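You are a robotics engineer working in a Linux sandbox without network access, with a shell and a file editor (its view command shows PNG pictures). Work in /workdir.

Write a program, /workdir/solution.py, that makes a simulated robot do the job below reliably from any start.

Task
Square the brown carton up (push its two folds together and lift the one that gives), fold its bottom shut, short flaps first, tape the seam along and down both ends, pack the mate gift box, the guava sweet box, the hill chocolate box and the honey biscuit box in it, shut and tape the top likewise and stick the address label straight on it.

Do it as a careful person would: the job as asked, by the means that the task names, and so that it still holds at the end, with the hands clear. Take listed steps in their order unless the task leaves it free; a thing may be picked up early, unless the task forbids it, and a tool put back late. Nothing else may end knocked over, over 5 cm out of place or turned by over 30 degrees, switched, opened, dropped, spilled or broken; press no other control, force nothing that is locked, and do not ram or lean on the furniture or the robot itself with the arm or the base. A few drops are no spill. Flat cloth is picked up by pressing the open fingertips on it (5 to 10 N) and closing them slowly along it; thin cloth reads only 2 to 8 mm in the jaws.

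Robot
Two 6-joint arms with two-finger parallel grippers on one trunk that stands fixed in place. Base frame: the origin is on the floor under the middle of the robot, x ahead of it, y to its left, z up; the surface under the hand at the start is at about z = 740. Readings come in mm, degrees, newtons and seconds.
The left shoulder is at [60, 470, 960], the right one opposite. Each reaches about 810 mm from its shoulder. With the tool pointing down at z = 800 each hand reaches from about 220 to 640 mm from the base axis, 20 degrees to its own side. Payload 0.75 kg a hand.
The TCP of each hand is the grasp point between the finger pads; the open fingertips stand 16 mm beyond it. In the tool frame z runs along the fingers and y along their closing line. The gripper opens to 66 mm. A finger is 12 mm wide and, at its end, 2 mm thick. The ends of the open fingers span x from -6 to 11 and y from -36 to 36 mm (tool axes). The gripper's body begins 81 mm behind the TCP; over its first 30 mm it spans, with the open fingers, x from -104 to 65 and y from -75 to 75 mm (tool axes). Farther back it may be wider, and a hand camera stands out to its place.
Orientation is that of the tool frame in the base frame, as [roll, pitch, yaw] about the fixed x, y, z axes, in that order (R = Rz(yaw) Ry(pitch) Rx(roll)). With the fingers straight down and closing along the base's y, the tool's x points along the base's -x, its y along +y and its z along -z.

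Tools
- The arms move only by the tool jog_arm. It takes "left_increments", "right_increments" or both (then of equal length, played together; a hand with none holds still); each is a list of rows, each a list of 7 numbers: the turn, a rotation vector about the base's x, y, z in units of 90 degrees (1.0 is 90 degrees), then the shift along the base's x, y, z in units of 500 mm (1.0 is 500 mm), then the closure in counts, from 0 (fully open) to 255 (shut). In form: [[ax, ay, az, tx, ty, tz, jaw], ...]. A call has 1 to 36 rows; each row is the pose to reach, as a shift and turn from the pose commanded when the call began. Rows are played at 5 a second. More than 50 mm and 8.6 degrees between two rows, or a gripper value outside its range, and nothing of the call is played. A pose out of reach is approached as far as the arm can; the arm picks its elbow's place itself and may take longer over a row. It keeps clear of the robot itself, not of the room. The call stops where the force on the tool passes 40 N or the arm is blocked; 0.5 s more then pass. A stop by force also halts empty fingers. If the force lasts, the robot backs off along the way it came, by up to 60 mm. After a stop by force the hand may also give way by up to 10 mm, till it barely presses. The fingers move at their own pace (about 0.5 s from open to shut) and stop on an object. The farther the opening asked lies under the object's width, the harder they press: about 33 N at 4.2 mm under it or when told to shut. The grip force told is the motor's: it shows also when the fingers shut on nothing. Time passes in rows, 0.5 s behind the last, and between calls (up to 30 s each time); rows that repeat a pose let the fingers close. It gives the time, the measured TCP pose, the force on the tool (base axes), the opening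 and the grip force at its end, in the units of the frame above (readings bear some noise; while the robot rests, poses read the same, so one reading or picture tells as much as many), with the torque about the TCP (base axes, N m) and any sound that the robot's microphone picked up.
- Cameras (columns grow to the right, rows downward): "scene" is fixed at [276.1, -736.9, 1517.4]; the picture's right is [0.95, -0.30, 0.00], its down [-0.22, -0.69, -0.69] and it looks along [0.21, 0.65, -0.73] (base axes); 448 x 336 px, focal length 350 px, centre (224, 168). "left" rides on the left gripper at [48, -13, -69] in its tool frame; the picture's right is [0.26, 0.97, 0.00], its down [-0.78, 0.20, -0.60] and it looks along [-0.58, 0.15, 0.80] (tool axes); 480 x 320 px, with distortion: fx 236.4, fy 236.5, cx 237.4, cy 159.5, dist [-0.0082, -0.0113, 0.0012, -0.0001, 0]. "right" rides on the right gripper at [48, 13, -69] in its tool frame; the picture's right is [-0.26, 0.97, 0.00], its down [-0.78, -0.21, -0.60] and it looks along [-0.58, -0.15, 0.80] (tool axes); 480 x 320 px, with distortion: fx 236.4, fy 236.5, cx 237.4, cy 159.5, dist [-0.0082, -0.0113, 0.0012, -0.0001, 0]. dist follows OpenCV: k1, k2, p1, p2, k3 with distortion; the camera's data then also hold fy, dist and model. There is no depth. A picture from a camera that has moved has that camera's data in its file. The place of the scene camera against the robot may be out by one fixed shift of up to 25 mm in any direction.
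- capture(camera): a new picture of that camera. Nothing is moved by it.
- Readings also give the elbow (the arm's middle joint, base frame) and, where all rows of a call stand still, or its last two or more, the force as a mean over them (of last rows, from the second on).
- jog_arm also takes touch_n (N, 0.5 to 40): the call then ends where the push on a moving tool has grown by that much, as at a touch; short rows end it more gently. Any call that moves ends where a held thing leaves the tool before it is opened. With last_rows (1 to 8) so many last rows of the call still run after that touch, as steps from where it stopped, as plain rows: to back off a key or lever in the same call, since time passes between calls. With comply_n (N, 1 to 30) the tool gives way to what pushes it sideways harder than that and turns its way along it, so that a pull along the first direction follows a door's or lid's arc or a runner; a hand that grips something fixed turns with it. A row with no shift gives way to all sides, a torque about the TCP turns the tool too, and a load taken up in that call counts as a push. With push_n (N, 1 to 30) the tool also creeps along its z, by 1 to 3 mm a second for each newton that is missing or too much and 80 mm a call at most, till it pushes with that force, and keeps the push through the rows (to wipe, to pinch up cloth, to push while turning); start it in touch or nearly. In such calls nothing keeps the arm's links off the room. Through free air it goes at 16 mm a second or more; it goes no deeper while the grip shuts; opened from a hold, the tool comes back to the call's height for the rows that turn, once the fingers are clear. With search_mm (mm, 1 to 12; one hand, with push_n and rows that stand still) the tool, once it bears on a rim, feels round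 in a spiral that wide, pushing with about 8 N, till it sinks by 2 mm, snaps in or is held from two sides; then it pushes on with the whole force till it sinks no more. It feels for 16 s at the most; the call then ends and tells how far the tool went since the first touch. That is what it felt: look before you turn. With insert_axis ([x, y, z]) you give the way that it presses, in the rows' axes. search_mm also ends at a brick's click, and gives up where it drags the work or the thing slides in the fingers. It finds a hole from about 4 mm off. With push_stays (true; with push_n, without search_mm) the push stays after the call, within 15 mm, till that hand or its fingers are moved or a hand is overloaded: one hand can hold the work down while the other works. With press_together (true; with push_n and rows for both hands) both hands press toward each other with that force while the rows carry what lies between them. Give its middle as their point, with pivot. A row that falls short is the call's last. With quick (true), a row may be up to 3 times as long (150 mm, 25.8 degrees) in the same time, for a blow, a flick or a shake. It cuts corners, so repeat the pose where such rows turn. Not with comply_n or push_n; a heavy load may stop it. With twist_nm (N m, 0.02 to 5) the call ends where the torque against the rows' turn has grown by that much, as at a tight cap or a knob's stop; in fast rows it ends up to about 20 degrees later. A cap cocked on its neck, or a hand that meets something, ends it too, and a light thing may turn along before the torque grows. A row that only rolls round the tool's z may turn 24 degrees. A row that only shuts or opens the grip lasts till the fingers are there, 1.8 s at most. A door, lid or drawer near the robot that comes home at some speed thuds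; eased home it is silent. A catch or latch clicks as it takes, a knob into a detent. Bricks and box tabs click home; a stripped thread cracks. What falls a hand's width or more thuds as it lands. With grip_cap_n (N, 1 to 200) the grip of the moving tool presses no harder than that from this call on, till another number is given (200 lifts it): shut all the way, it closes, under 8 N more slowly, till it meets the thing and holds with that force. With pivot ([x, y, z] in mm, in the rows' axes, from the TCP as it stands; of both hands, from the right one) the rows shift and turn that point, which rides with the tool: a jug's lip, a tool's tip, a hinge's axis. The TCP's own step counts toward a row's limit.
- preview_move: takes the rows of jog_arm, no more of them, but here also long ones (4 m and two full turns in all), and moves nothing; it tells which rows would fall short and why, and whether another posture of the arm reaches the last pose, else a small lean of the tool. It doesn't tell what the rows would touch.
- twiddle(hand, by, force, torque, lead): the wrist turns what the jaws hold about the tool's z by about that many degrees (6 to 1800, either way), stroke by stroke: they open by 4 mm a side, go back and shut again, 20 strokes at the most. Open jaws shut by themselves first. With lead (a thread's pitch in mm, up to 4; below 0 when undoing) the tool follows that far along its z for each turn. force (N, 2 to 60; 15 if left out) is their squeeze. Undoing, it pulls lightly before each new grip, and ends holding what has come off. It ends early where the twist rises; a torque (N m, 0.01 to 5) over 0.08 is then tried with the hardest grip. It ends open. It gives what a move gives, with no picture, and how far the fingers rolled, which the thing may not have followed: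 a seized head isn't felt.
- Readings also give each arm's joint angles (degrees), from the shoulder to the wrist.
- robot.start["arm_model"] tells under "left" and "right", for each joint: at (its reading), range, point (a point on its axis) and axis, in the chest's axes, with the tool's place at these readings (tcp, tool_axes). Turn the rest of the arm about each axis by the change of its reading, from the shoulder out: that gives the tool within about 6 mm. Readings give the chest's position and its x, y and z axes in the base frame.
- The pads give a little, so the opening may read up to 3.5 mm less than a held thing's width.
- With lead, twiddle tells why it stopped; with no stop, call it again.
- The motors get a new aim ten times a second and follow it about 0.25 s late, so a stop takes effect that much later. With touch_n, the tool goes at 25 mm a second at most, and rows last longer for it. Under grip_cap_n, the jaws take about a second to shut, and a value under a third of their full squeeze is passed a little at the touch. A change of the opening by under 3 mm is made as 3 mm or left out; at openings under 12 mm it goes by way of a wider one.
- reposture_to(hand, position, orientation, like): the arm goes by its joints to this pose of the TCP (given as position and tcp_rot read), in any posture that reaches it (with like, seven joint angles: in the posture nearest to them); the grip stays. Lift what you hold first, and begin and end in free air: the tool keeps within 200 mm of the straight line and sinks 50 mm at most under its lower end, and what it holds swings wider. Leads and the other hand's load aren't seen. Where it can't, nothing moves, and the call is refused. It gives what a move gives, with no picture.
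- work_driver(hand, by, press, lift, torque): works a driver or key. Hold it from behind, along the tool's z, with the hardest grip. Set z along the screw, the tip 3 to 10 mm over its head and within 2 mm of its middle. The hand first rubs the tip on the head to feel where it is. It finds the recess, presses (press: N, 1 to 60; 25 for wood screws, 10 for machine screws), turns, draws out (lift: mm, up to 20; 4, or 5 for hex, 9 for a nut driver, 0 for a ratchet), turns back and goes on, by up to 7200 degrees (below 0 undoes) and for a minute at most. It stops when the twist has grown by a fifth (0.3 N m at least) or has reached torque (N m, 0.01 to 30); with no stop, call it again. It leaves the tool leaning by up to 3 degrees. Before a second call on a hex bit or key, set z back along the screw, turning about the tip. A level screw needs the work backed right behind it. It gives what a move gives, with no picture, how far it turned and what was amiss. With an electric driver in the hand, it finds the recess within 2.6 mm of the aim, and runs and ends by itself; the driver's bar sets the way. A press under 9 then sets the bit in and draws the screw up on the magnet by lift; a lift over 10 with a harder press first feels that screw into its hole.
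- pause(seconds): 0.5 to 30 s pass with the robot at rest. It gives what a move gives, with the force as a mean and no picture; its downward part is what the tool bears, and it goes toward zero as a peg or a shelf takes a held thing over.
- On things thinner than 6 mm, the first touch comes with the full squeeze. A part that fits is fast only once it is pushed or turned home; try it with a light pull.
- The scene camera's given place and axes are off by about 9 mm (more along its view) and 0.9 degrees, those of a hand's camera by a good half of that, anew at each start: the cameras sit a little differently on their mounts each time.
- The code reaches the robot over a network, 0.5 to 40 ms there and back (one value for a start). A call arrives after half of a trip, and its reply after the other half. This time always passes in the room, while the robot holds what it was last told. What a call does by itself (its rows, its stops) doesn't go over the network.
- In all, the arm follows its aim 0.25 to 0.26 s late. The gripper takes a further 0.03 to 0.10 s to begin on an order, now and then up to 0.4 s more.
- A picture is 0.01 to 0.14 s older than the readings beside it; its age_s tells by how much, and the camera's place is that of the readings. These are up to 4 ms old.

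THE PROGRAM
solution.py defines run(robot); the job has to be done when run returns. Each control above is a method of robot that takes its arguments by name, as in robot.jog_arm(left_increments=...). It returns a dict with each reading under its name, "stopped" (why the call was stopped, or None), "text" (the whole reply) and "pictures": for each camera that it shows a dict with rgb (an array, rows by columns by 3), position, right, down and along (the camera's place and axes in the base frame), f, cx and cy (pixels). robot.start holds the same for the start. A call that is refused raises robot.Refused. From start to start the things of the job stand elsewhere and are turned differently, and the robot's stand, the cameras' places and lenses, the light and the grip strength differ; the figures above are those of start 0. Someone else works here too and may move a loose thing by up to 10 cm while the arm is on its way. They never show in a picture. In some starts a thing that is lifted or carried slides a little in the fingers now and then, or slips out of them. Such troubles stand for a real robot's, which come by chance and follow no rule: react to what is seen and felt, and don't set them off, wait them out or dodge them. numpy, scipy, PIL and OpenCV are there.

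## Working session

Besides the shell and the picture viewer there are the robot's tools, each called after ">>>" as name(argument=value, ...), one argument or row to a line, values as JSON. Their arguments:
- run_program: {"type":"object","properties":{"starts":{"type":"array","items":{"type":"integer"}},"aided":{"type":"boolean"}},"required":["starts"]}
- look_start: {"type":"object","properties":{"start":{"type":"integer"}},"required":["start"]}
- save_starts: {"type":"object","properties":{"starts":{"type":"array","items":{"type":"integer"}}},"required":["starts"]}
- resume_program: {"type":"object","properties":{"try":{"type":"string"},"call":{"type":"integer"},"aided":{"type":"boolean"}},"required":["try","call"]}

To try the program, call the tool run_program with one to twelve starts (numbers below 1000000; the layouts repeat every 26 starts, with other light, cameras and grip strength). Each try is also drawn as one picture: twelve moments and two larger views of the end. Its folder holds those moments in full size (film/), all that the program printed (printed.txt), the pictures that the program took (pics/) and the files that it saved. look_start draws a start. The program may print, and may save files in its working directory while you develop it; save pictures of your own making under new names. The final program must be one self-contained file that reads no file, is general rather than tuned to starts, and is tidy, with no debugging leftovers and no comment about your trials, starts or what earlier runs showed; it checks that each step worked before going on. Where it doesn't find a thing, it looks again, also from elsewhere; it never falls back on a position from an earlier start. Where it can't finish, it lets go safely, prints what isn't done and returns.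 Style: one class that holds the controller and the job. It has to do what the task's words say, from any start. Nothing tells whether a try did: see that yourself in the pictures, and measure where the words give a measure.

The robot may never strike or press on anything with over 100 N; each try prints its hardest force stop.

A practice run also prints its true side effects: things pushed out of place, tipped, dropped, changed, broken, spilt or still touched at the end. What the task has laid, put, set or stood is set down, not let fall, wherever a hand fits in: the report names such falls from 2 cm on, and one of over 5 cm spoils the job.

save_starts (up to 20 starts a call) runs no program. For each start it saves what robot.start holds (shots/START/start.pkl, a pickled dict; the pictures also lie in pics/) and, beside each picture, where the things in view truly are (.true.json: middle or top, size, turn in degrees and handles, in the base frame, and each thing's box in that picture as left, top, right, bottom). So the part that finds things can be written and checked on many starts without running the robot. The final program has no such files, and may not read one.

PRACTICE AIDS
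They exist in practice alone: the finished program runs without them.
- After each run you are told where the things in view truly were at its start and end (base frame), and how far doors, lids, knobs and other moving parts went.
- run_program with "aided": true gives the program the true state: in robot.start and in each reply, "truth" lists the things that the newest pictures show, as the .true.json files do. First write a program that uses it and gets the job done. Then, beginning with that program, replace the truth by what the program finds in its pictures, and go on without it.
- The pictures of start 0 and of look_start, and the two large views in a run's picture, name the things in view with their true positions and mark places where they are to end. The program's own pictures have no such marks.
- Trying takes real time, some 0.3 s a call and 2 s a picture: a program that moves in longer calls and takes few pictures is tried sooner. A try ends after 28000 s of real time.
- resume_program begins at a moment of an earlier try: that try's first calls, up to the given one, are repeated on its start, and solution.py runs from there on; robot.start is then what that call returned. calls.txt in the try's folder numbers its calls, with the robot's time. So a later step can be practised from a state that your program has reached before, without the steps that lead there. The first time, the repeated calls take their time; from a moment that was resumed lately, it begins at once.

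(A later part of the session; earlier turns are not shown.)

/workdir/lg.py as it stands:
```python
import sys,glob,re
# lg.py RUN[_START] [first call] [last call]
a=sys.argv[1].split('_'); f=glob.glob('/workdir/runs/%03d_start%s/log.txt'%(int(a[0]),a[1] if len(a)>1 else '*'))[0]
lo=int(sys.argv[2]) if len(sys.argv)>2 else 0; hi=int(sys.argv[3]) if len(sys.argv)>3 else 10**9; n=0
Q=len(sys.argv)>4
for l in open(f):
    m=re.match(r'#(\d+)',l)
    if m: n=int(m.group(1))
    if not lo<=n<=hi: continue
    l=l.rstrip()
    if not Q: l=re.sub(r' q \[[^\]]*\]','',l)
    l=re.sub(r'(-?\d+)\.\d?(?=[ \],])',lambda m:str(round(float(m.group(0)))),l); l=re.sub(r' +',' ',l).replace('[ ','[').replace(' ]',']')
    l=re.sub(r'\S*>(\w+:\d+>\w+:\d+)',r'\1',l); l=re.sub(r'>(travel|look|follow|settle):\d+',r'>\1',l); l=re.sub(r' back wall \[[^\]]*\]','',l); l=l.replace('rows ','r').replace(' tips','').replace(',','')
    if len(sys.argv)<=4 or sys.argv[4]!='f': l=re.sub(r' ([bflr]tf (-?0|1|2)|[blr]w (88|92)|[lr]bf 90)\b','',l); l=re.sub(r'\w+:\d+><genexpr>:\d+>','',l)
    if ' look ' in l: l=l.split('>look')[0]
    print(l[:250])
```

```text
                                                                                                                                                                                 ~~~~~~~~~~~^^
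  File "/workdir/job.py", line 1849, in <lambda>
    (f'tape the {side}', lambda: self.tape(self.spot_near(spot), tab))]
                                 ~~~~~~~~~^^^^^^^^^^^^^^^^^^^^^^^^^^^
  File "/workdir/devrun.py", line 59, in tape
    try: super().tape(spot,tab)
         ~~~~~~~~~~~~^^^^^^^^^^
  File "/workdir/job.py", line 1680, in tape
    raise RuntimeError('the tape does not lie all along the seam')
RuntimeError: the tape does not lie all along the seam

start 33: the program ran to its end; ended at 853 s after 457 calls; force stops 0; side effects: none; picture: runs/104_start33/film.png
truly, at the start (base frame, mm): brown carton middle [439.0, -205.0, 742.0], turned -92.0 degrees; mate gift box middle [318.0, -27.0, 760.0], turned -4.0 degrees; brown carton inside top [394.0, -203.0, 828.0], turned -92.0 degrees; guava sweet box middle [358.0, 186.0, 757.0], turned -2.0 degrees; hill chocolate box middle [471.0, 8.0, 753.0], turned -81.0 degrees; honey biscuit box middle [355.0, 84.0, 760.0], turned 12.0 degrees; address label middle [572.0, 84.0, 815.0], turned -86.0 degrees; brown carton left bottom flap middle [350.0, -167.0, 749.0], turned to 0.0 degrees (shut 90.0, open 0.0); brown carton front bottom flap middle [345.0, -202.0, 742.0], turned to 0.0 degrees (shut 90.0, open 0.0); brown carton left wall middle [440.0, -170.0, 749.0], turned to 2.0 degrees (shut 90.0, open 0.0); label feeder middle [598.0, 86.0, 777.0], turned -86.0 degrees; brown carton back bottom flap middle [339.0, -371.0, 752.0], turned to 0.0 degrees (shut 90.0, open 0.0); brown carton left top flap middle [530.0, -173.0, 749.0], turned to 0.0 degrees (shut 90.0, open 0.0); brown carton back wall middle [433.0, -374.0, 752.0], turned to 178.0 degrees (shut 90.0, open 0.0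); brown carton front top flap middle [533.0, -208.0, 742.0], turned to 0.0 degrees (shut 90.0, open 0.0); brown carton back top flap middle [527.0, -378.0, 752.0], turned to 0.0 degrees (shut 90.0, open 0.0)
truly, at the end (base frame, mm): brown carton middle [431.0, -20.0, 792.0], turned -18.0 degrees; address label middle [572.0, 84.0, 815.0], turned -86.0 degrees; brown carton back top flap middle [387.0, -143.0, 844.0], turned to 89.2 degrees (shut 90.0, open 0.0); brown carton back wall middle [374.0, -184.0, 792.0], turned to 88.8 degrees (shut 90.0, open 0.0); brown carton right top flap middle [477.0, -125.0, 839.0], turned to 89.7 degrees (shut 90.0, open 0.0); brown carton left top flap middle [327.0, -78.0, 839.0], turned to 89.7 degrees (shut 90.0, open 0.0); brown carton front top flap middle [417.0, -61.0, 844.0], turned to 88.9 degrees (shut 90.0, open 0.0); brown carton left wall middle [286.0, -64.0, 792.0], turned to 91.2 degrees (shut 90.0, open 0.0); brown carton right wall middle [518.0, -139.0, 792.0], turned to 91.2 degrees (shut 90.0, open 0.0)
truly, parts that move: brown carton left bottom flap turns from 90 (shut) to 0 (open) degrees: 0 at the start, 0 to 107.3 on the way, 89.7 at the end; brown carton front bottom flap turns from 90 (shut) to 0 (open) degrees: 0 at the start, -3.7 to 90.3 on the way, 90 at the end; brown carton left wall turns from 90 (shut) to 0 (open) degrees: 2 at the start, 2 to 135 on the way, 91.2 at the end; brown carton back bottom flap turns from 90 (shut) to 0 (open) degrees: 0 at the start, -3.8 to 90.3 on the way, 90 at the end; brown carton left top flap turns from 90 (shut) to 0 (open) degrees: 0 at the start, -0.4 to 100.6 on the way, 89.7 at the end; brown carton back wall turns from 90 (shut) to 0 (open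) degrees: 178 at the start, 45 to 178 on the way, 88.8 at the end; brown carton front top flap turns from 90 (shut) to 0 (open) degrees: 0 at the start, -1.7 to 88.9 on the way, 88.9 at the end; brown carton back top flap turns from 90 (shut) to 0 (open) degrees: 0 at the start, -0.7 to 90.3 on the way, 89.2 at the end
== step 0 find the things: call 0, sim 0, wall 0
== step 1 make room: call 15, sim 10, wall 55
== step 2 square the carton up: call 44, sim 53, wall 218
== step 3 stand it up: call 75, sim 99, wall 418
== step 4 fold the short bottom flaps: call 85, sim 118, wall 486
== step 5 fold the long bottom flaps: call 98, sim 134, wall 553
== step 6 tape the bottom: call 109, sim 161, wall 649
== step 7 turn it over: call 194, sim 344, wall 1419
== step 8 pack the boxes: call 226, sim 385, wall 1692
== step 9 fold the short top flaps: call 275, sim 456, wall 2024
== step 10 fold the long top flaps: call 288, sim 471, wall 2126
== step 11 tape the top: call 298, sim 498, wall 2292
FAILED at call 456  1849, in <lambda>
    (f'tape the {side}', lambda: self.tape(self.spot_near(spot), tab))]
                                 ~~~~~~~~~^^^^^^^^^^^^^^^^^^^^^^^^^^^
  File "/workdir/devrun.py", line 62, in tape
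    m,a,b=self.frame(); self.travel({RIGHT:[watching(RIGHT,m-215*a-190*b+130*Z,m-90*a-20*Z)]}); self.peek('right'); os.rename('p%03d.png'%self.robot.n,'far%d.png'%tab); self.travel({RIGHT:[self.resting(RIGHT)]})
                        ~~~~~~~~~~~^^^^^^^^^^^^^^^^^^^^^^^^^^^^^^^^^^^^^^^^^^^^^^^^^^^^^^^^^^^
  File "/workdir/job.py", line 521, in travel
    raise RuntimeError(f'the {hand} hand does not reach {pose[0].round()}')
RuntimeError: the right hand does not reach [ 552. -279.  928.]

start 35: the program ran to its end; ended at 557 s after 351 calls; force stops 0; side effects: none; picture: runs/104_start35/film.png
truly, at the start (base frame, mm): brown carton middle [395.0, -171.0, 742.0], turned -76.0 degrees; mate gift box middle [264.0, 30.0, 760.0], turned 23.0 degrees; brown carton inside top [352.0, -182.0, 828.0], turned -76.0 degrees; guava sweet box middle [378.0, 274.0, 757.0], turned -16.0 degrees; hill chocolate box middle [397.0, 36.0, 753.0], turned 12.0 degrees; honey biscuit box middle [369.0, 173.0, 760.0], turned -35.0 degrees; address label middle [549.0, 110.0, 815.0], turned -85.0 degrees; brown carton left bottom flap middle [300.0, -158.0, 749.0], turned to 0.0 degrees (shut 90.0, open 0.0); label feeder middle [575.0, 112.0, 777.0], turned -85.0 degrees; brown carton front bottom flap middle [304.0, -193.0, 742.0], turned to 0.0 degrees (shut 90.0, open 0.0); brown carton left wall middle [387.0, -137.0, 749.0], turned to 2.0 degrees (shut 90.0, open 0.0); brown carton left top flap middle [474.0, -116.0, 749.0], turned to 0.0 degrees (shut 90.0, open 0.0); brown carton front top flap middle [486.0, -149.0, 742.0], turned to 0.0 degrees (shut 90.0, open 0.0); brown carton back bottom flap middle [344.0, -359.0, 752.0], turned to 0.0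 degrees (shut 90.0, open 0.0); brown carton back wall middle [435.0, -337.0, 752.0], turned to 178.0 degrees (shut 90.0, open 0.0); brown carton right bottom flap middle [356.0, -392.0, 745.0], turned to -0.0 degrees (shut 90.0, open 0.0)
truly, at the end (base frame, mm): brown carton middle [413.0, -6.0, 792.0], turned -19.0 degrees; address label middle [400.0, -46.0, 845.0], turned -111.0 degrees; brown carton back top flap middle [377.0, -132.0, 843.0], turned to 90.2 degrees (shut 90.0, open 0.0); brown carton back wall middle [363.0, -173.0, 792.0], turned to 92.0 degrees (shut 90.0, open 0.0); brown carton front top flap middle [399.0, -47.0, 843.0], turned to 90.2 degrees (shut 90.0, open 0.0); brown carton left top flap middle [314.0, -63.0, 839.0], turned to 89.9 degrees (shut 90.0, open 0.0); brown carton right top flap middle [462.0, -116.0, 839.0], turned to 89.9 degrees (shut 90.0, open 0.0); brown carton left wall middle [272.0, -51.0, 792.0], turned to 88.0 degrees (shut 90.0, open 0.0); red tape gun middle [412.0, -577.0, 769.0], turned 44.0 degrees; brown carton right wall middle [503.0, -129.0, 792.0], turned to 88.0 degrees (shut 90.0, open 0.0); label feeder middle [575.0, 112.0, 777.0], turned -85.0 degrees
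truly, parts that move: brown carton left bottom flap turns from 90 (shut) to 0 (open) degrees: 0 at the start, -0.1 to 99.9 on the way, 89.7 at the end; brown carton front bottom flap turns from 90 (shut) to 0 (open) degrees: 0 at the start, -5.1 to 90.3 on the way, 90 at the end; brown carton left wall turns from 90 (shut) to 0 (open) degrees: 2 at the start, 2 to 135 on the way, 88 at the end; brown carton left top flap turns from 90 (shut) to 0 (open) degrees: 0 at the start, 0 to 101.1 on the way, 89.9 at the end; brown carton front top flap turns from 90 (shut) to 0 (open) degrees: 0 at the start, -0.5 to 90.2 on the way, 90.2 at the end; brown carton back bottom flap turns from 90 (shut) to 0 (open) degrees: 0 at the start, -5.8 to 90.3 on the way, 90 at the end; brown carton back wall turns from 90 (shut) to 0 (open) degrees: 178 at the start, 45 to 178 on the way, 92 at the end; brown carton right bottom flap turns from 90 (shut) to 0 (open) degrees: -0 at the start, -0 to 107.4 on the way, 89.7 at the end
== step 0 find the things: call 0, sim 0, wall 0
== step 1 make room: call 15, sim 10, wall 56
== step 2 square the carton up: call 42, sim 49, wall 191
== step 3 stand it up: call 94, sim 118, wall 444
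== step 4 fold the short bottom flaps: call 106, sim 139, wall 517
== step 5 fold the long bottom flaps: call 119, sim 155, wall 577
== step 6 tape the bottom: call 130, sim 182, wall 672
== step 7 turn it over: call 175, sim 273, wall 1063
== step 8 pack the boxes: call 207, sim 313, wall 1249
== step 9 fold the short top flaps: call 256, sim 385, wall 1508
== step 10 fold the long top flaps: call 269, sim 401, wall 1607
== step 11 tape the top: call 279, sim 426, wall 1761
== step 12 stick the label on: call 324, sim 516, wall 2294
== end: call 351, sim 556, wall 2524 {'jog_arm': 2379, 'capture': 99, 'reposture_to': 22}

start 32: the program ran to its end; ended at 910 s after 511 calls; force stops 0; side effects: none; picture: runs/104_start32/film.png
truly, at the start (base frame, mm): brown carton middle [370.0, -215.0, 742.0], turned -90.0 degrees; mate gift box middle [280.0, -25.0, 760.0], turned 0.0 degrees; brown carton inside top [325.0, -215.0, 828.0], turned -90.0 degrees; guava sweet box middle [307.0, 71.0, 757.0], turned -127.0 degrees; hill chocolate box middle [415.0, -25.0, 753.0], turned 0.0 degrees; honey biscuit box middle [456.0, 152.0, 760.0], turned 101.0 degrees; address label middle [540.0, 30.0, 815.0], turned -90.0 degrees; label feeder middle [566.0, 30.0, 777.0], turned -90.0 degrees; brown carton left wall middle [370.0, -180.0, 749.0], turned to 2.0 degrees (shut 90.0, open 0.0); brown carton left bottom flap middle [280.0, -180.0, 749.0], turned to 0.0 degrees (shut 90.0, open 0.0); brown carton front bottom flap middle [276.0, -215.0, 742.0], turned to 0.0 degrees (shut 90.0, open 0.0); brown carton back wall middle [370.0, -385.0, 752.0], turned to 178.0 degrees (shut 90.0, open 0.0); brown carton left top flap middle [460.0, -180.0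, 749.0], turned to 0.0 degrees (shut 90.0, open 0.0); brown carton back bottom flap middle [276.0, -385.0, 752.0], turned to 0.0 degrees (shut 90.0, open 0.0); brown carton front top flap middle [464.0, -215.0, 742.0], turned to 0.0 degrees (shut 90.0, open 0.0); brown carton back top flap middle [464.0, -385.0, 752.0], turned to 0.0 degrees (shut 90.0, open 0.0)
truly, at the end (base frame, mm): brown carton middle [411.0, -15.0, 792.0], turned -20.0 degrees; address label middle [396.0, -49.0, 846.0], turned -110.0 degrees; brown carton back top flap middle [368.0, -139.0, 843.0], turned to 90.2 degrees (shut 90.0, open 0.0); brown carton back wall middle [353.0, -179.0, 792.0], turned to 90.6 degrees (shut 90.0, open 0.0); brown carton right top flap middle [456.0, -125.0, 839.0], turned to 89.9 degrees (shut 90.0, open 0.0); brown carton front top flap middle [396.0, -56.0, 844.0], turned to 89.2 degrees (shut 90.0, open 0.0); brown carton left top flap middle [308.0, -70.0, 839.0], turned to 89.9 degrees (shut 90.0, open 0.0); brown carton right wall middle [496.0, -139.0, 792.0], turned to 89.4 degrees (shut 90.0, open 0.0); brown carton left wall middle [267.0, -56.0, 792.0], turned to 89.4 degrees (shut 90.0, open 0.0)
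truly, parts that move: brown carton left wall turns from 90 (shut) to 0 (open) degrees: 2 at the start, 2 to 135 on the way, 89.4 at the end; brown carton left bottom flap turns from 90 (shut) to 0 (open) degrees: 0 at the start, 0 to 104.3 on the way, 89.7 at the end; brown carton front bottom flap turns from 90 (shut) to 0 (open) degrees: 0 at the start, -3.9 to 90.3 on the way, 90 at the end; brown carton back wall turns from 90 (shut) to 0 (open) degrees: 178 at the start, 45 to 178 on the way, 90.6 at the end; brown carton left top flap turns from 90 (shut) to 0 (open) degrees: 0 at the start, 0 to 100.4 on the way, 89.9 at the end; brown carton back bottom flap turns from 90 (shut) to 0 (open) degrees: 0 at the start, -3.9 to 90.3 on the way, 90 at the end; brown carton front top flap turns from 90 (shut) to 0 (open) degrees: 0 at the start, -1.3 to 89.2 on the way, 89.2 at the end; brown carton back top flap turns from 90 (shut) to 0 (open) degrees: 0 at the start, -2.3 to 90.3 on the way, 90.2 at the end
== step 0 find the things: call 0, sim 0, wall 0
== step 1 make room: call 15, sim 11, wall 56
== step 2 square the carton up: call 43, sim 52, wall 193
== step 3 stand it up: call 65, sim 85, wall 356
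== step 4 fold the short bottom flaps: call 75, sim 105, wall 427
== step 5 fold the long bottom flaps: call 88, sim 121, wall 491
== step 6 tape the bottom: call 98, sim 146, wall 581
== step 7 turn it over: call 220, sim 410, wall 1734
== step 8 pack the boxes: call 252, sim 451, wall 2007
== step 9 fold the short top flaps: call 323, sim 548, wall 2399
== step 10 fold the long top flaps: call 336, sim 565, wall 2504
== step 11 tape the top: call 347, sim 592, wall 2690
== step 12 stick the label on: call 482, sim 868, wall 3927
== end: call 511, sim 910, wall 4083 {'jog_arm': 3920, 'capture': 123, 'reposture_to': 13}

start 28: the program ran to its end; ended at 596 s after 373 calls; force stops 0; side effects: none; picture: runs/104_start28/film.png
truly, at the start (base frame, mm): brown carton middle [363.0, -205.0, 742.0], turned -58.0 degrees; mate gift box middle [314.0, 30.0, 760.0], turned -4.0 degrees; brown carton inside top [326.0, -229.0, 828.0], turned -58.0 degrees; guava sweet box middle [356.0, 133.0, 757.0], turned -132.0 degrees; hill chocolate box middle [485.0, 151.0, 753.0], turned 78.0 degrees; honey biscuit box middle [498.0, -6.0, 760.0], turned 7.0 degrees; address label middle [615.0, -40.0, 815.0], turned -74.0 degrees; brown carton back wall middle [454.0, -349.0, 752.0], turned to 178.0 degrees (shut 90.0, open 0.0); brown carton back top flap middle [533.0, -299.0, 752.0], turned to 0.0 degrees (shut 90.0, open 0.0); brown carton back bottom flap middle [374.0, -399.0, 752.0], turned to 0.0 degrees (shut 90.0, open 0.0); brown carton front top flap middle [443.0, -155.0, 742.0], turned to 0.0 degrees (shut 90.0, open 0.0); brown carton front bottom flap middle [284.0, -255.0, 742.0], turned to 0.0 degrees (shut 90.0, open 0.0); brown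 carton left wall middle [345.0, -175.0, 749.0], turned to 2.0 degrees (shut 90.0, open 0.0); brown carton left top flap middle [421.0, -127.0, 749.0], turned to 0.0 degrees (shut 90.0, open 0.0); brown carton left bottom flap middle [269.0, -223.0, 749.0], turned to 0.0 degrees (shut 90.0, open 0.0); red tape gun middle [476.0, -634.0, 769.0], turned -12.0 degrees
truly, at the end (base frame, mm): brown carton middle [423.0, -9.0, 792.0], turned -20.0 degrees; address label middle [405.0, -45.0, 845.0], turned -111.0 degrees; brown carton back top flap middle [385.0, -134.0, 843.0], turned to 90.2 degrees (shut 90.0, open 0.0); brown carton back wall middle [371.0, -174.0, 792.0], turned to 92.2 degrees (shut 90.0, open 0.0); brown carton front top flap middle [409.0, -50.0, 843.0], turned to 90.2 degrees (shut 90.0, open 0.0); brown carton left top flap middle [323.0, -64.0, 839.0], turned to 90.0 degrees (shut 90.0, open 0.0); brown carton right top flap middle [471.0, -120.0, 839.0], turned to 90.0 degrees (shut 90.0, open 0.0); brown carton left wall middle [282.0, -51.0, 792.0], turned to 87.8 degrees (shut 90.0, open 0.0); brown carton right wall middle [512.0, -133.0, 792.0], turned to 87.8 degrees (shut 90.0, open 0.0)
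truly, parts that move: brown carton back wall turns from 90 (shut) to 0 (open) degrees: 178 at the start, 45 to 178 on the way, 92.2 at the end; brown carton back top flap turns from 90 (shut) to 0 (open) degrees: 0 at the start, -0.5 to 90.3 on the way, 90.2 at the end; brown carton back bottom flap turns from 90 (shut) to 0 (open) degrees: 0 at the start, -4.3 to 90.3 on the way, 90 at the end; brown carton front top flap turns from 90 (shut) to 0 (open) degrees: 0 at the start, -0.4 to 90.3 on the way, 90.2 at the end; brown carton front bottom flap turns from 90 (shut) to 0 (open) degrees: 0 at the start, -4 to 90.3 on the way, 90 at the end; brown carton left wall turns from 90 (shut) to 0 (open) degrees: 2 at the start, 2 to 135 on the way, 87.8 at the end; brown carton left top flap turns from 90 (shut) to 0 (open) degrees: 0 at the start, -1.9 to 102 on the way, 90 at the end; brown carton left bottom flap turns from 90 (shut) to 0 (open) degrees: 0 at the start, 0 to 100 on the way, 89.7 at the end
== step 0 find the things: call 0, sim 0, wall 0
== step 1 make room: call 15, sim 10, wall 52
== step 2 square the carton up: call 67, sim 84, wall 295
== step 3 stand it up: call 111, sim 144, wall 492
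== step 4 fold the short bottom flaps: call 122, sim 166, wall 559
== step 5 fold the long bottom flaps: call 135, sim 183, wall 627
== step 6 tape the bottom: call 146, sim 209, wall 730
== step 7 turn it over: call 192, sim 305, wall 1125
== step 8 pack the boxes: call 224, sim 345, wall 1300
== step 9 fold the short top flaps: call 276, sim 420, wall 1616
== step 10 fold the long top flaps: call 289, sim 435, wall 1715
== step 11 tape the top: call 300, sim 462, wall 1889
== step 12 stick the label on: call 345, sim 554, wall 2417
== end: call 373, sim 596, wall 2650 {'jog_arm': 2506, 'capture': 100, 'reposture_to': 18}

start 29: the program ran to its end; ended at 981 s after 557 calls; force stops 0; side effects: none; picture: runs/104_start29/film.png
truly, at the start (base frame, mm): mate gift box middle [324.0, -43.0, 760.0], turned 24.0 degrees; brown carton inside top [431.0, -261.0, 828.0], turned -83.0 degrees; guava sweet box middle [347.0, 118.0, 757.0], turned 129.0 degrees; hill chocolate box middle [494.0, -44.0, 753.0], turned 0.0 degrees; honey biscuit box middle [519.0, 78.0, 760.0], turned -84.0 degrees; address label middle [623.0, -37.0, 815.0], turned -88.0 degrees; brown carton left bottom flap middle [382.0, -232.0, 749.0], turned to 0.0 degrees (shut 90.0, open 0.0); brown carton front bottom flap middle [382.0, -267.0, 742.0], turned to 0.0 degrees (shut 90.0, open 0.0); brown carton left wall middle [471.0, -221.0, 749.0], turned to 2.0 degrees (shut 90.0, open 0.0); brown carton back bottom flap middle [404.0, -436.0, 752.0], turned to 0.0 degrees (shut 90.0, open 0.0); green perch middle [415.0, 770.0, 761.0], turned 0.0 degrees; brown carton back wall middle [497.0, -424.0, 752.0], turned to 178.0 degrees (shut 90.0, open 0.0); brown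 carton left top flap middle [560.0, -209.0, 749.0], turned to 0.0 degrees (shut 90.0, open 0.0); brown carton right bottom flap middle [412.0, -470.0, 745.0], turned to -0.0 degrees (shut 90.0, open 0.0); brown carton front top flap middle [569.0, -244.0, 742.0], turned to 0.0 degrees (shut 90.0, open 0.0); brown carton right wall middle [501.0, -459.0, 745.0], turned to 2.0 degrees (shut 90.0, open 0.0)
truly, at the end (base frame, mm): brown carton middle [433.0, -11.0, 792.0], turned -20.0 degrees; address label middle [623.0, -37.0, 815.0], turned -88.0 degrees; brown carton back top flap middle [388.0, -134.0, 844.0], turned to 89.0 degrees (shut 90.0, open 0.0); brown carton back wall middle [374.0, -175.0, 792.0], turned to 89.8 degrees (shut 90.0, open 0.0); brown carton front top flap middle [418.0, -52.0, 844.0], turned to 88.9 degrees (shut 90.0, open 0.0); brown carton right top flap middle [477.0, -119.0, 839.0], turned to 89.7 degrees (shut 90.0, open 0.0); brown carton left top flap middle [329.0, -67.0, 839.0], turned to 89.7 degrees (shut 90.0, open 0.0); brown carton left wall middle [288.0, -52.0, 792.0], turned to 90.2 degrees (shut 90.0, open 0.0); brown carton right wall middle [518.0, -134.0, 792.0], turned to 90.2 degrees (shut 90.0, open 0.0)
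truly, parts that move: brown carton left bottom flap turns from 90 (shut) to 0 (open) degrees: 0 at the start, 0 to 100.2 on the way, 89.7 at the end; brown carton front bottom flap turns from 90 (shut) to 0 (open) degrees: 0 at the start, -6.2 to 90.3 on the way, 90 at the end; brown carton left wall turns from 90 (shut) to 0 (open) degrees: 2 at the start, 2 to 135 on the way, 90.2 at the end; brown carton back bottom flap turns from 90 (shut) to 0 (open) degrees: 0 at the start, -5.9 to 90.3 on the way, 90 at the end; brown carton back wall turns from 90 (shut) to 0 (open) degrees: 178 at the start, 45 to 178 on the way, 89.8 at the end; brown carton left top flap turns from 90 (shut) to 0 (open) degrees: 0 at the start, -1.3 to 101.8 on the way, 89.7 at the end; brown carton right bottom flap turns from 90 (shut) to 0 (open) degrees: -0 at the start, -0.1 to 108.8 on the way, 89.7 at the end; brown carton front top flap turns from 90 (shut) to 0 (open) degrees: 0 at the start, -0.5 to 88.9 on the way, 88.9 at the end
== step 0 find the things: call 0, sim 0, wall 0
== step 1 make room: call 15, sim 11, wall 58
== step 2 square the carton up: call 76, sim 88, wall 316
== step 3 stand it up: call 123, sim 154, wall 554
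== step 4 fold the short bottom flaps: call 133, sim 174, wall 614
== step 5 fold the long bottom flaps: call 146, sim 189, wall 678
== step 6 tape the bottom: call 156, sim 215, wall 785
== step 7 turn it over: call 284, sim 484, wall 2059
== step 8 pack the boxes: call 317, sim 524, wall 2304
== step 9 fold the short top flaps: call 368, sim 597, wall 2608
== step 10 fold the long top flaps: call 381, sim 613, wall 2706
== step 11 tape the top: call 392, sim 639, wall 2853
FAILED at call 556 time_s'],time.time()-t0)); steps[k][1]()
                                                                                                                                                                                 ~~~~~~~~~~~^^
  File "/workdir/job.py", line 1849, in <lambda>
    (f'tape the {side}', lambda: self.tape(self.spot_near(spot), tab))]
                                 ~~~~~~~~~^^^^^^^^^^^^^^^^^^^^^^^^^^^
  File "/workdir/devrun.py", line 59, in tape
    try: super().tape(spot,tab)
         ~~~~~~~~~~~~^^^^^^^^^^
  File "/workdir/job.py", line 1680, in tape
    raise RuntimeError('the tape does not lie all along the seam')
RuntimeError: the tape does not lie all along the seam

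start 34: the program ran to its end; ended at 962 s after 531 calls; force stops 1, the hardest at 40 N; side effects: none; picture: runs/104_start34/film.png
truly, at the start (base frame, mm): brown carton middle [380.0, -300.0, 742.0], turned -79.0 degrees; mate gift box middle [313.0, -84.0, 760.0], turned 12.0 degrees; brown carton inside top [336.0, -309.0, 828.0], turned -79.0 degrees; guava sweet box middle [387.0, 151.0, 757.0], turned 157.0 degrees; hill chocolate box middle [454.0, -103.0, 753.0], turned -156.0 degrees; honey biscuit box middle [456.0, 20.0, 760.0], turned 30.0 degrees; address label middle [613.0, -59.0, 815.0], turned -62.0 degrees; brown carton left wall middle [373.0, -266.0, 749.0], turned to 2.0 degrees (shut 90.0, open 0.0); brown carton front top flap middle [472.0, -282.0, 742.0], turned to 0.0 degrees (shut 90.0, open 0.0); brown carton back wall middle [413.0, -467.0, 752.0], turned to 178.0 degrees (shut 90.0, open 0.0); brown carton left top flap middle [462.0, -248.0, 749.0], turned to 0.0 degrees (shut 90.0, open 0.0); brown carton back top flap middle [505.0, -449.0, 752.0], turned to 0.0 degrees (shut 90.0, open 0.0); brown carton front bottom flap middle [288.0, -318.0, 742.0], turned to 0.0 degrees (shut 90.0, open 0.0); brown carton left bottom flap middle [285.0, -283.0, 749.0], turned to 0.0 degrees (shut 90.0, open 0.0); brown carton back bottom flap middle [321.0, -485.0, 752.0], turned to 0.0 degrees (shut 90.0, open 0.0); brown carton right bottom flap middle [332.0, -519.0, 745.0], turned to -0.0 degrees (shut 90.0, open 0.0)
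truly, at the end (base frame, mm): brown carton middle [465.0, -54.0, 792.0], turned -27.0 degrees; address label middle [419.0, -64.0, 845.0], turned -114.0 degrees; brown carton back top flap middle [406.0, -170.0, 843.0], turned to 90.2 degrees (shut 90.0, open 0.0); brown carton back wall middle [387.0, -209.0, 792.0], turned to 89.9 degrees (shut 90.0, open 0.0); brown carton right top flap middle [496.0, -167.0, 839.0], turned to 89.9 degrees (shut 90.0, open 0.0); brown carton left top flap middle [355.0, -96.0, 839.0], turned to 89.9 degrees (shut 90.0, open 0.0); brown carton front top flap middle [446.0, -93.0, 843.0], turned to 90.2 degrees (shut 90.0, open 0.0); brown carton right wall middle [535.0, -186.0, 792.0], turned to 90.1 degrees (shut 90.0, open 0.0); brown carton left wall middle [317.0, -77.0, 792.0], turned to 90.1 degrees (shut 90.0, open 0.0)
truly, parts that move: brown carton left wall turns from 90 (shut) to 0 (open) degrees: 2 at the start, 2 to 135 on the way, 90.1 at the end; brown carton front top flap turns from 90 (shut) to 0 (open) degrees: 0 at the start, -4.7 to 90.3 on the way, 90.2 at the end; brown carton back wall turns from 90 (shut) to 0 (open) degrees: 178 at the start, 45 to 178 on the way, 89.9 at the end; brown carton left top flap turns from 90 (shut) to 0 (open) degrees: 0 at the start, 0 to 101.1 on the way, 89.9 at the end; brown carton back top flap turns from 90 (shut) to 0 (open) degrees: 0 at the start, -2.1 to 90.3 on the way, 90.2 at the end; brown carton front bottom flap turns from 90 (shut) to 0 (open) degrees: 0 at the start, -6.7 to 90 on the way, 90 at the end; brown carton left bottom flap turns from 90 (shut) to 0 (open) degrees: 0 at the start, -0.4 to 99.6 on the way, 89.7 at the end; brown carton back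 bottom flap turns from 90 (shut) to 0 (open) degrees: 0 at the start, -6.2 to 90.3 on the way, 90 at the end
== step 0 find the things: call 0, sim 0, wall 0
== step 1 make room: call 15, sim 11, wall 53
== step 2 square the carton up: call 64, sim 88, wall 293
== step 3 stand it up: call 117, sim 161, wall 520
== step 4 fold the short bottom flaps: call 128, sim 181, wall 586
== step 5 fold the long bottom flaps: call 141, sim 197, wall 656
== step 6 tape the bottom: call 151, sim 222, wall 758
== step 7 turn it over: call 315, sim 586, wall 2506
== step 8 pack the boxes: call 347, sim 627, wall 2740
== step 9 fold the short top flaps: call 397, sim 701, wall 2994
== step 10 fold the long top flaps: call 410, sim 718, wall 3072
== step 11 tape the top: call 420, sim 744, wall 3185
== step 12 stick the label on: call 504, sim 921, wall 3945
== end: call 531, sim 962, wall 4104 {'jog_arm': 3938, 'capture': 117, 'reposture_to': 14}

start 37: the program ran to its end; ended at 627 s after 370 calls; force stops 0; side effects: none; picture: runs/104_start37/film.png
truly, at the start (base frame, mm): brown carton middle [420.0, -115.0, 742.0], turned -90.0 degrees; mate gift box middle [330.0, 75.0, 760.0], turned 0.0 degrees; brown carton inside top [375.0, -115.0, 828.0], turned -90.0 degrees; guava sweet box middle [341.0, 250.0, 757.0], turned -101.0 degrees; hill chocolate box middle [469.0, 135.0, 753.0], turned 170.0 degrees; honey biscuit box middle [518.0, 261.0, 760.0], turned -157.0 degrees; address label middle [590.0, 130.0, 815.0], turned -90.0 degrees; brown carton front bottom flap middle [326.0, -115.0, 742.0], turned to 0.0 degrees (shut 90.0, open 0.0); brown carton left wall middle [420.0, -80.0, 749.0], turned to 2.0 degrees (shut 90.0, open 0.0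); brown carton left bottom flap middle [330.0, -80.0, 749.0], turned to 0.0 degrees (shut 90.0, open 0.0); brown carton back wall middle [420.0, -285.0, 752.0], turned to 178.0 degrees (shut 90.0, open 0.0); brown carton back bottom flap middle [326.0, -285.0, 752.0], turned to 0.0 degrees (shut 90.0, open 0.0); brown carton front top flap middle [514.0, -115.0, 742.0], turned to 0.0 degrees (shut 90.0, open 0.0); brown carton left top flap middle [510.0, -80.0, 749.0], turned to 0.0 degrees (shut 90.0, open 0.0); brown carton back top flap middle [514.0, -285.0, 752.0], turned to 0.0 degrees (shut 90.0, open 0.0); label feeder middle [616.0, 130.0, 777.0], turned -90.0 degrees
truly, at the end (base frame, mm): brown carton middle [411.0, -6.0, 792.0], turned -20.0 degrees; address label middle [401.0, -37.0, 846.0], turned -110.0 degrees; brown carton back top flap middle [367.0, -129.0, 843.0], turned to 90.2 degrees (shut 90.0, open 0.0); brown carton back wall middle [352.0, -170.0, 792.0], turned to 90.3 degrees (shut 90.0, open 0.0); brown carton front top flap middle [396.0, -47.0, 843.0], turned to 89.4 degrees (shut 90.0, open 0.0); brown carton right top flap middle [455.0, -115.0, 839.0], turned to 89.9 degrees (shut 90.0, open 0.0); brown carton left top flap middle [308.0, -61.0, 839.0], turned to 89.9 degrees (shut 90.0, open 0.0); brown carton left wall middle [267.0, -47.0, 792.0], turned to 89.7 degrees (shut 90.0, open 0.0); brown carton right wall middle [496.0, -130.0, 792.0], turned to 89.7 degrees (shut 90.0, open 0.0); red tape gun middle [442.0, -551.0, 769.0], turned 11.0 degrees
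truly, parts that move: brown carton front bottom flap turns from 90 (shut) to 0 (open) degrees: 0 at the start, -3.1 to 90 on the way, 90 at the end; brown carton left wall turns from 90 (shut) to 0 (open) degrees: 2 at the start, 2 to 135 on the way, 89.7 at the end; brown carton left bottom flap turns from 90 (shut) to 0 (open) degrees: 0 at the start, 0 to 100.2 on the way, 89.7 at the end; brown carton back wall turns from 90 (shut) to 0 (open) degrees: 178 at the start, 45 to 178 on the way, 90.3 at the end; brown carton back bottom flap turns from 90 (shut) to 0 (open) degrees: 0 at the start, -3 to 90.3 on the way, 90 at the end; brown carton front top flap turns from 90 (shut) to 0 (open) degrees: 0 at the start, -0.8 to 89.4 on the way, 89.4 at the end; brown carton left top flap turns from 90 (shut) to 0 (open) degrees: 0 at the start, -0.6 to 101.1 on the way, 89.9 at the end; brown carton back top flap turns from 90 (shut) to 0 (open) degrees: 0 at the start, -0.7 to 90.3 on the way, 90.2 at the end
== step 0 find the things: call 0, sim 0, wall 0
== step 1 make room: call 15, sim 10, wall 55
== step 2 square the carton up: call 33, sim 38, wall 148
== step 3 stand it up: call 79, sim 100, wall 381
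== step 4 fold the short bottom flaps: call 90, sim 121, wall 455
== step 5 fold the long bottom flaps: call 103, sim 137, wall 516
== step 6 tape the bottom: call 113, sim 162, wall 596
== step 7 turn it over: call 157, sim 254, wall 971
== step 8 pack the boxes: call 189, sim 295, wall 1165
== step 9 fold the short top flaps: call 237, sim 368, wall 1380
== step 10 fold the long top flaps: call 250, sim 383, wall 1480
== step 11 tape the top: call 260, sim 409, wall 1648
== step 12 stick the label on: call 343, sim 587, wall 2676
== end: call 370, sim 627, wall 2869 {'jog_arm': 2724, 'capture': 99, 'reposture_to': 20}
```

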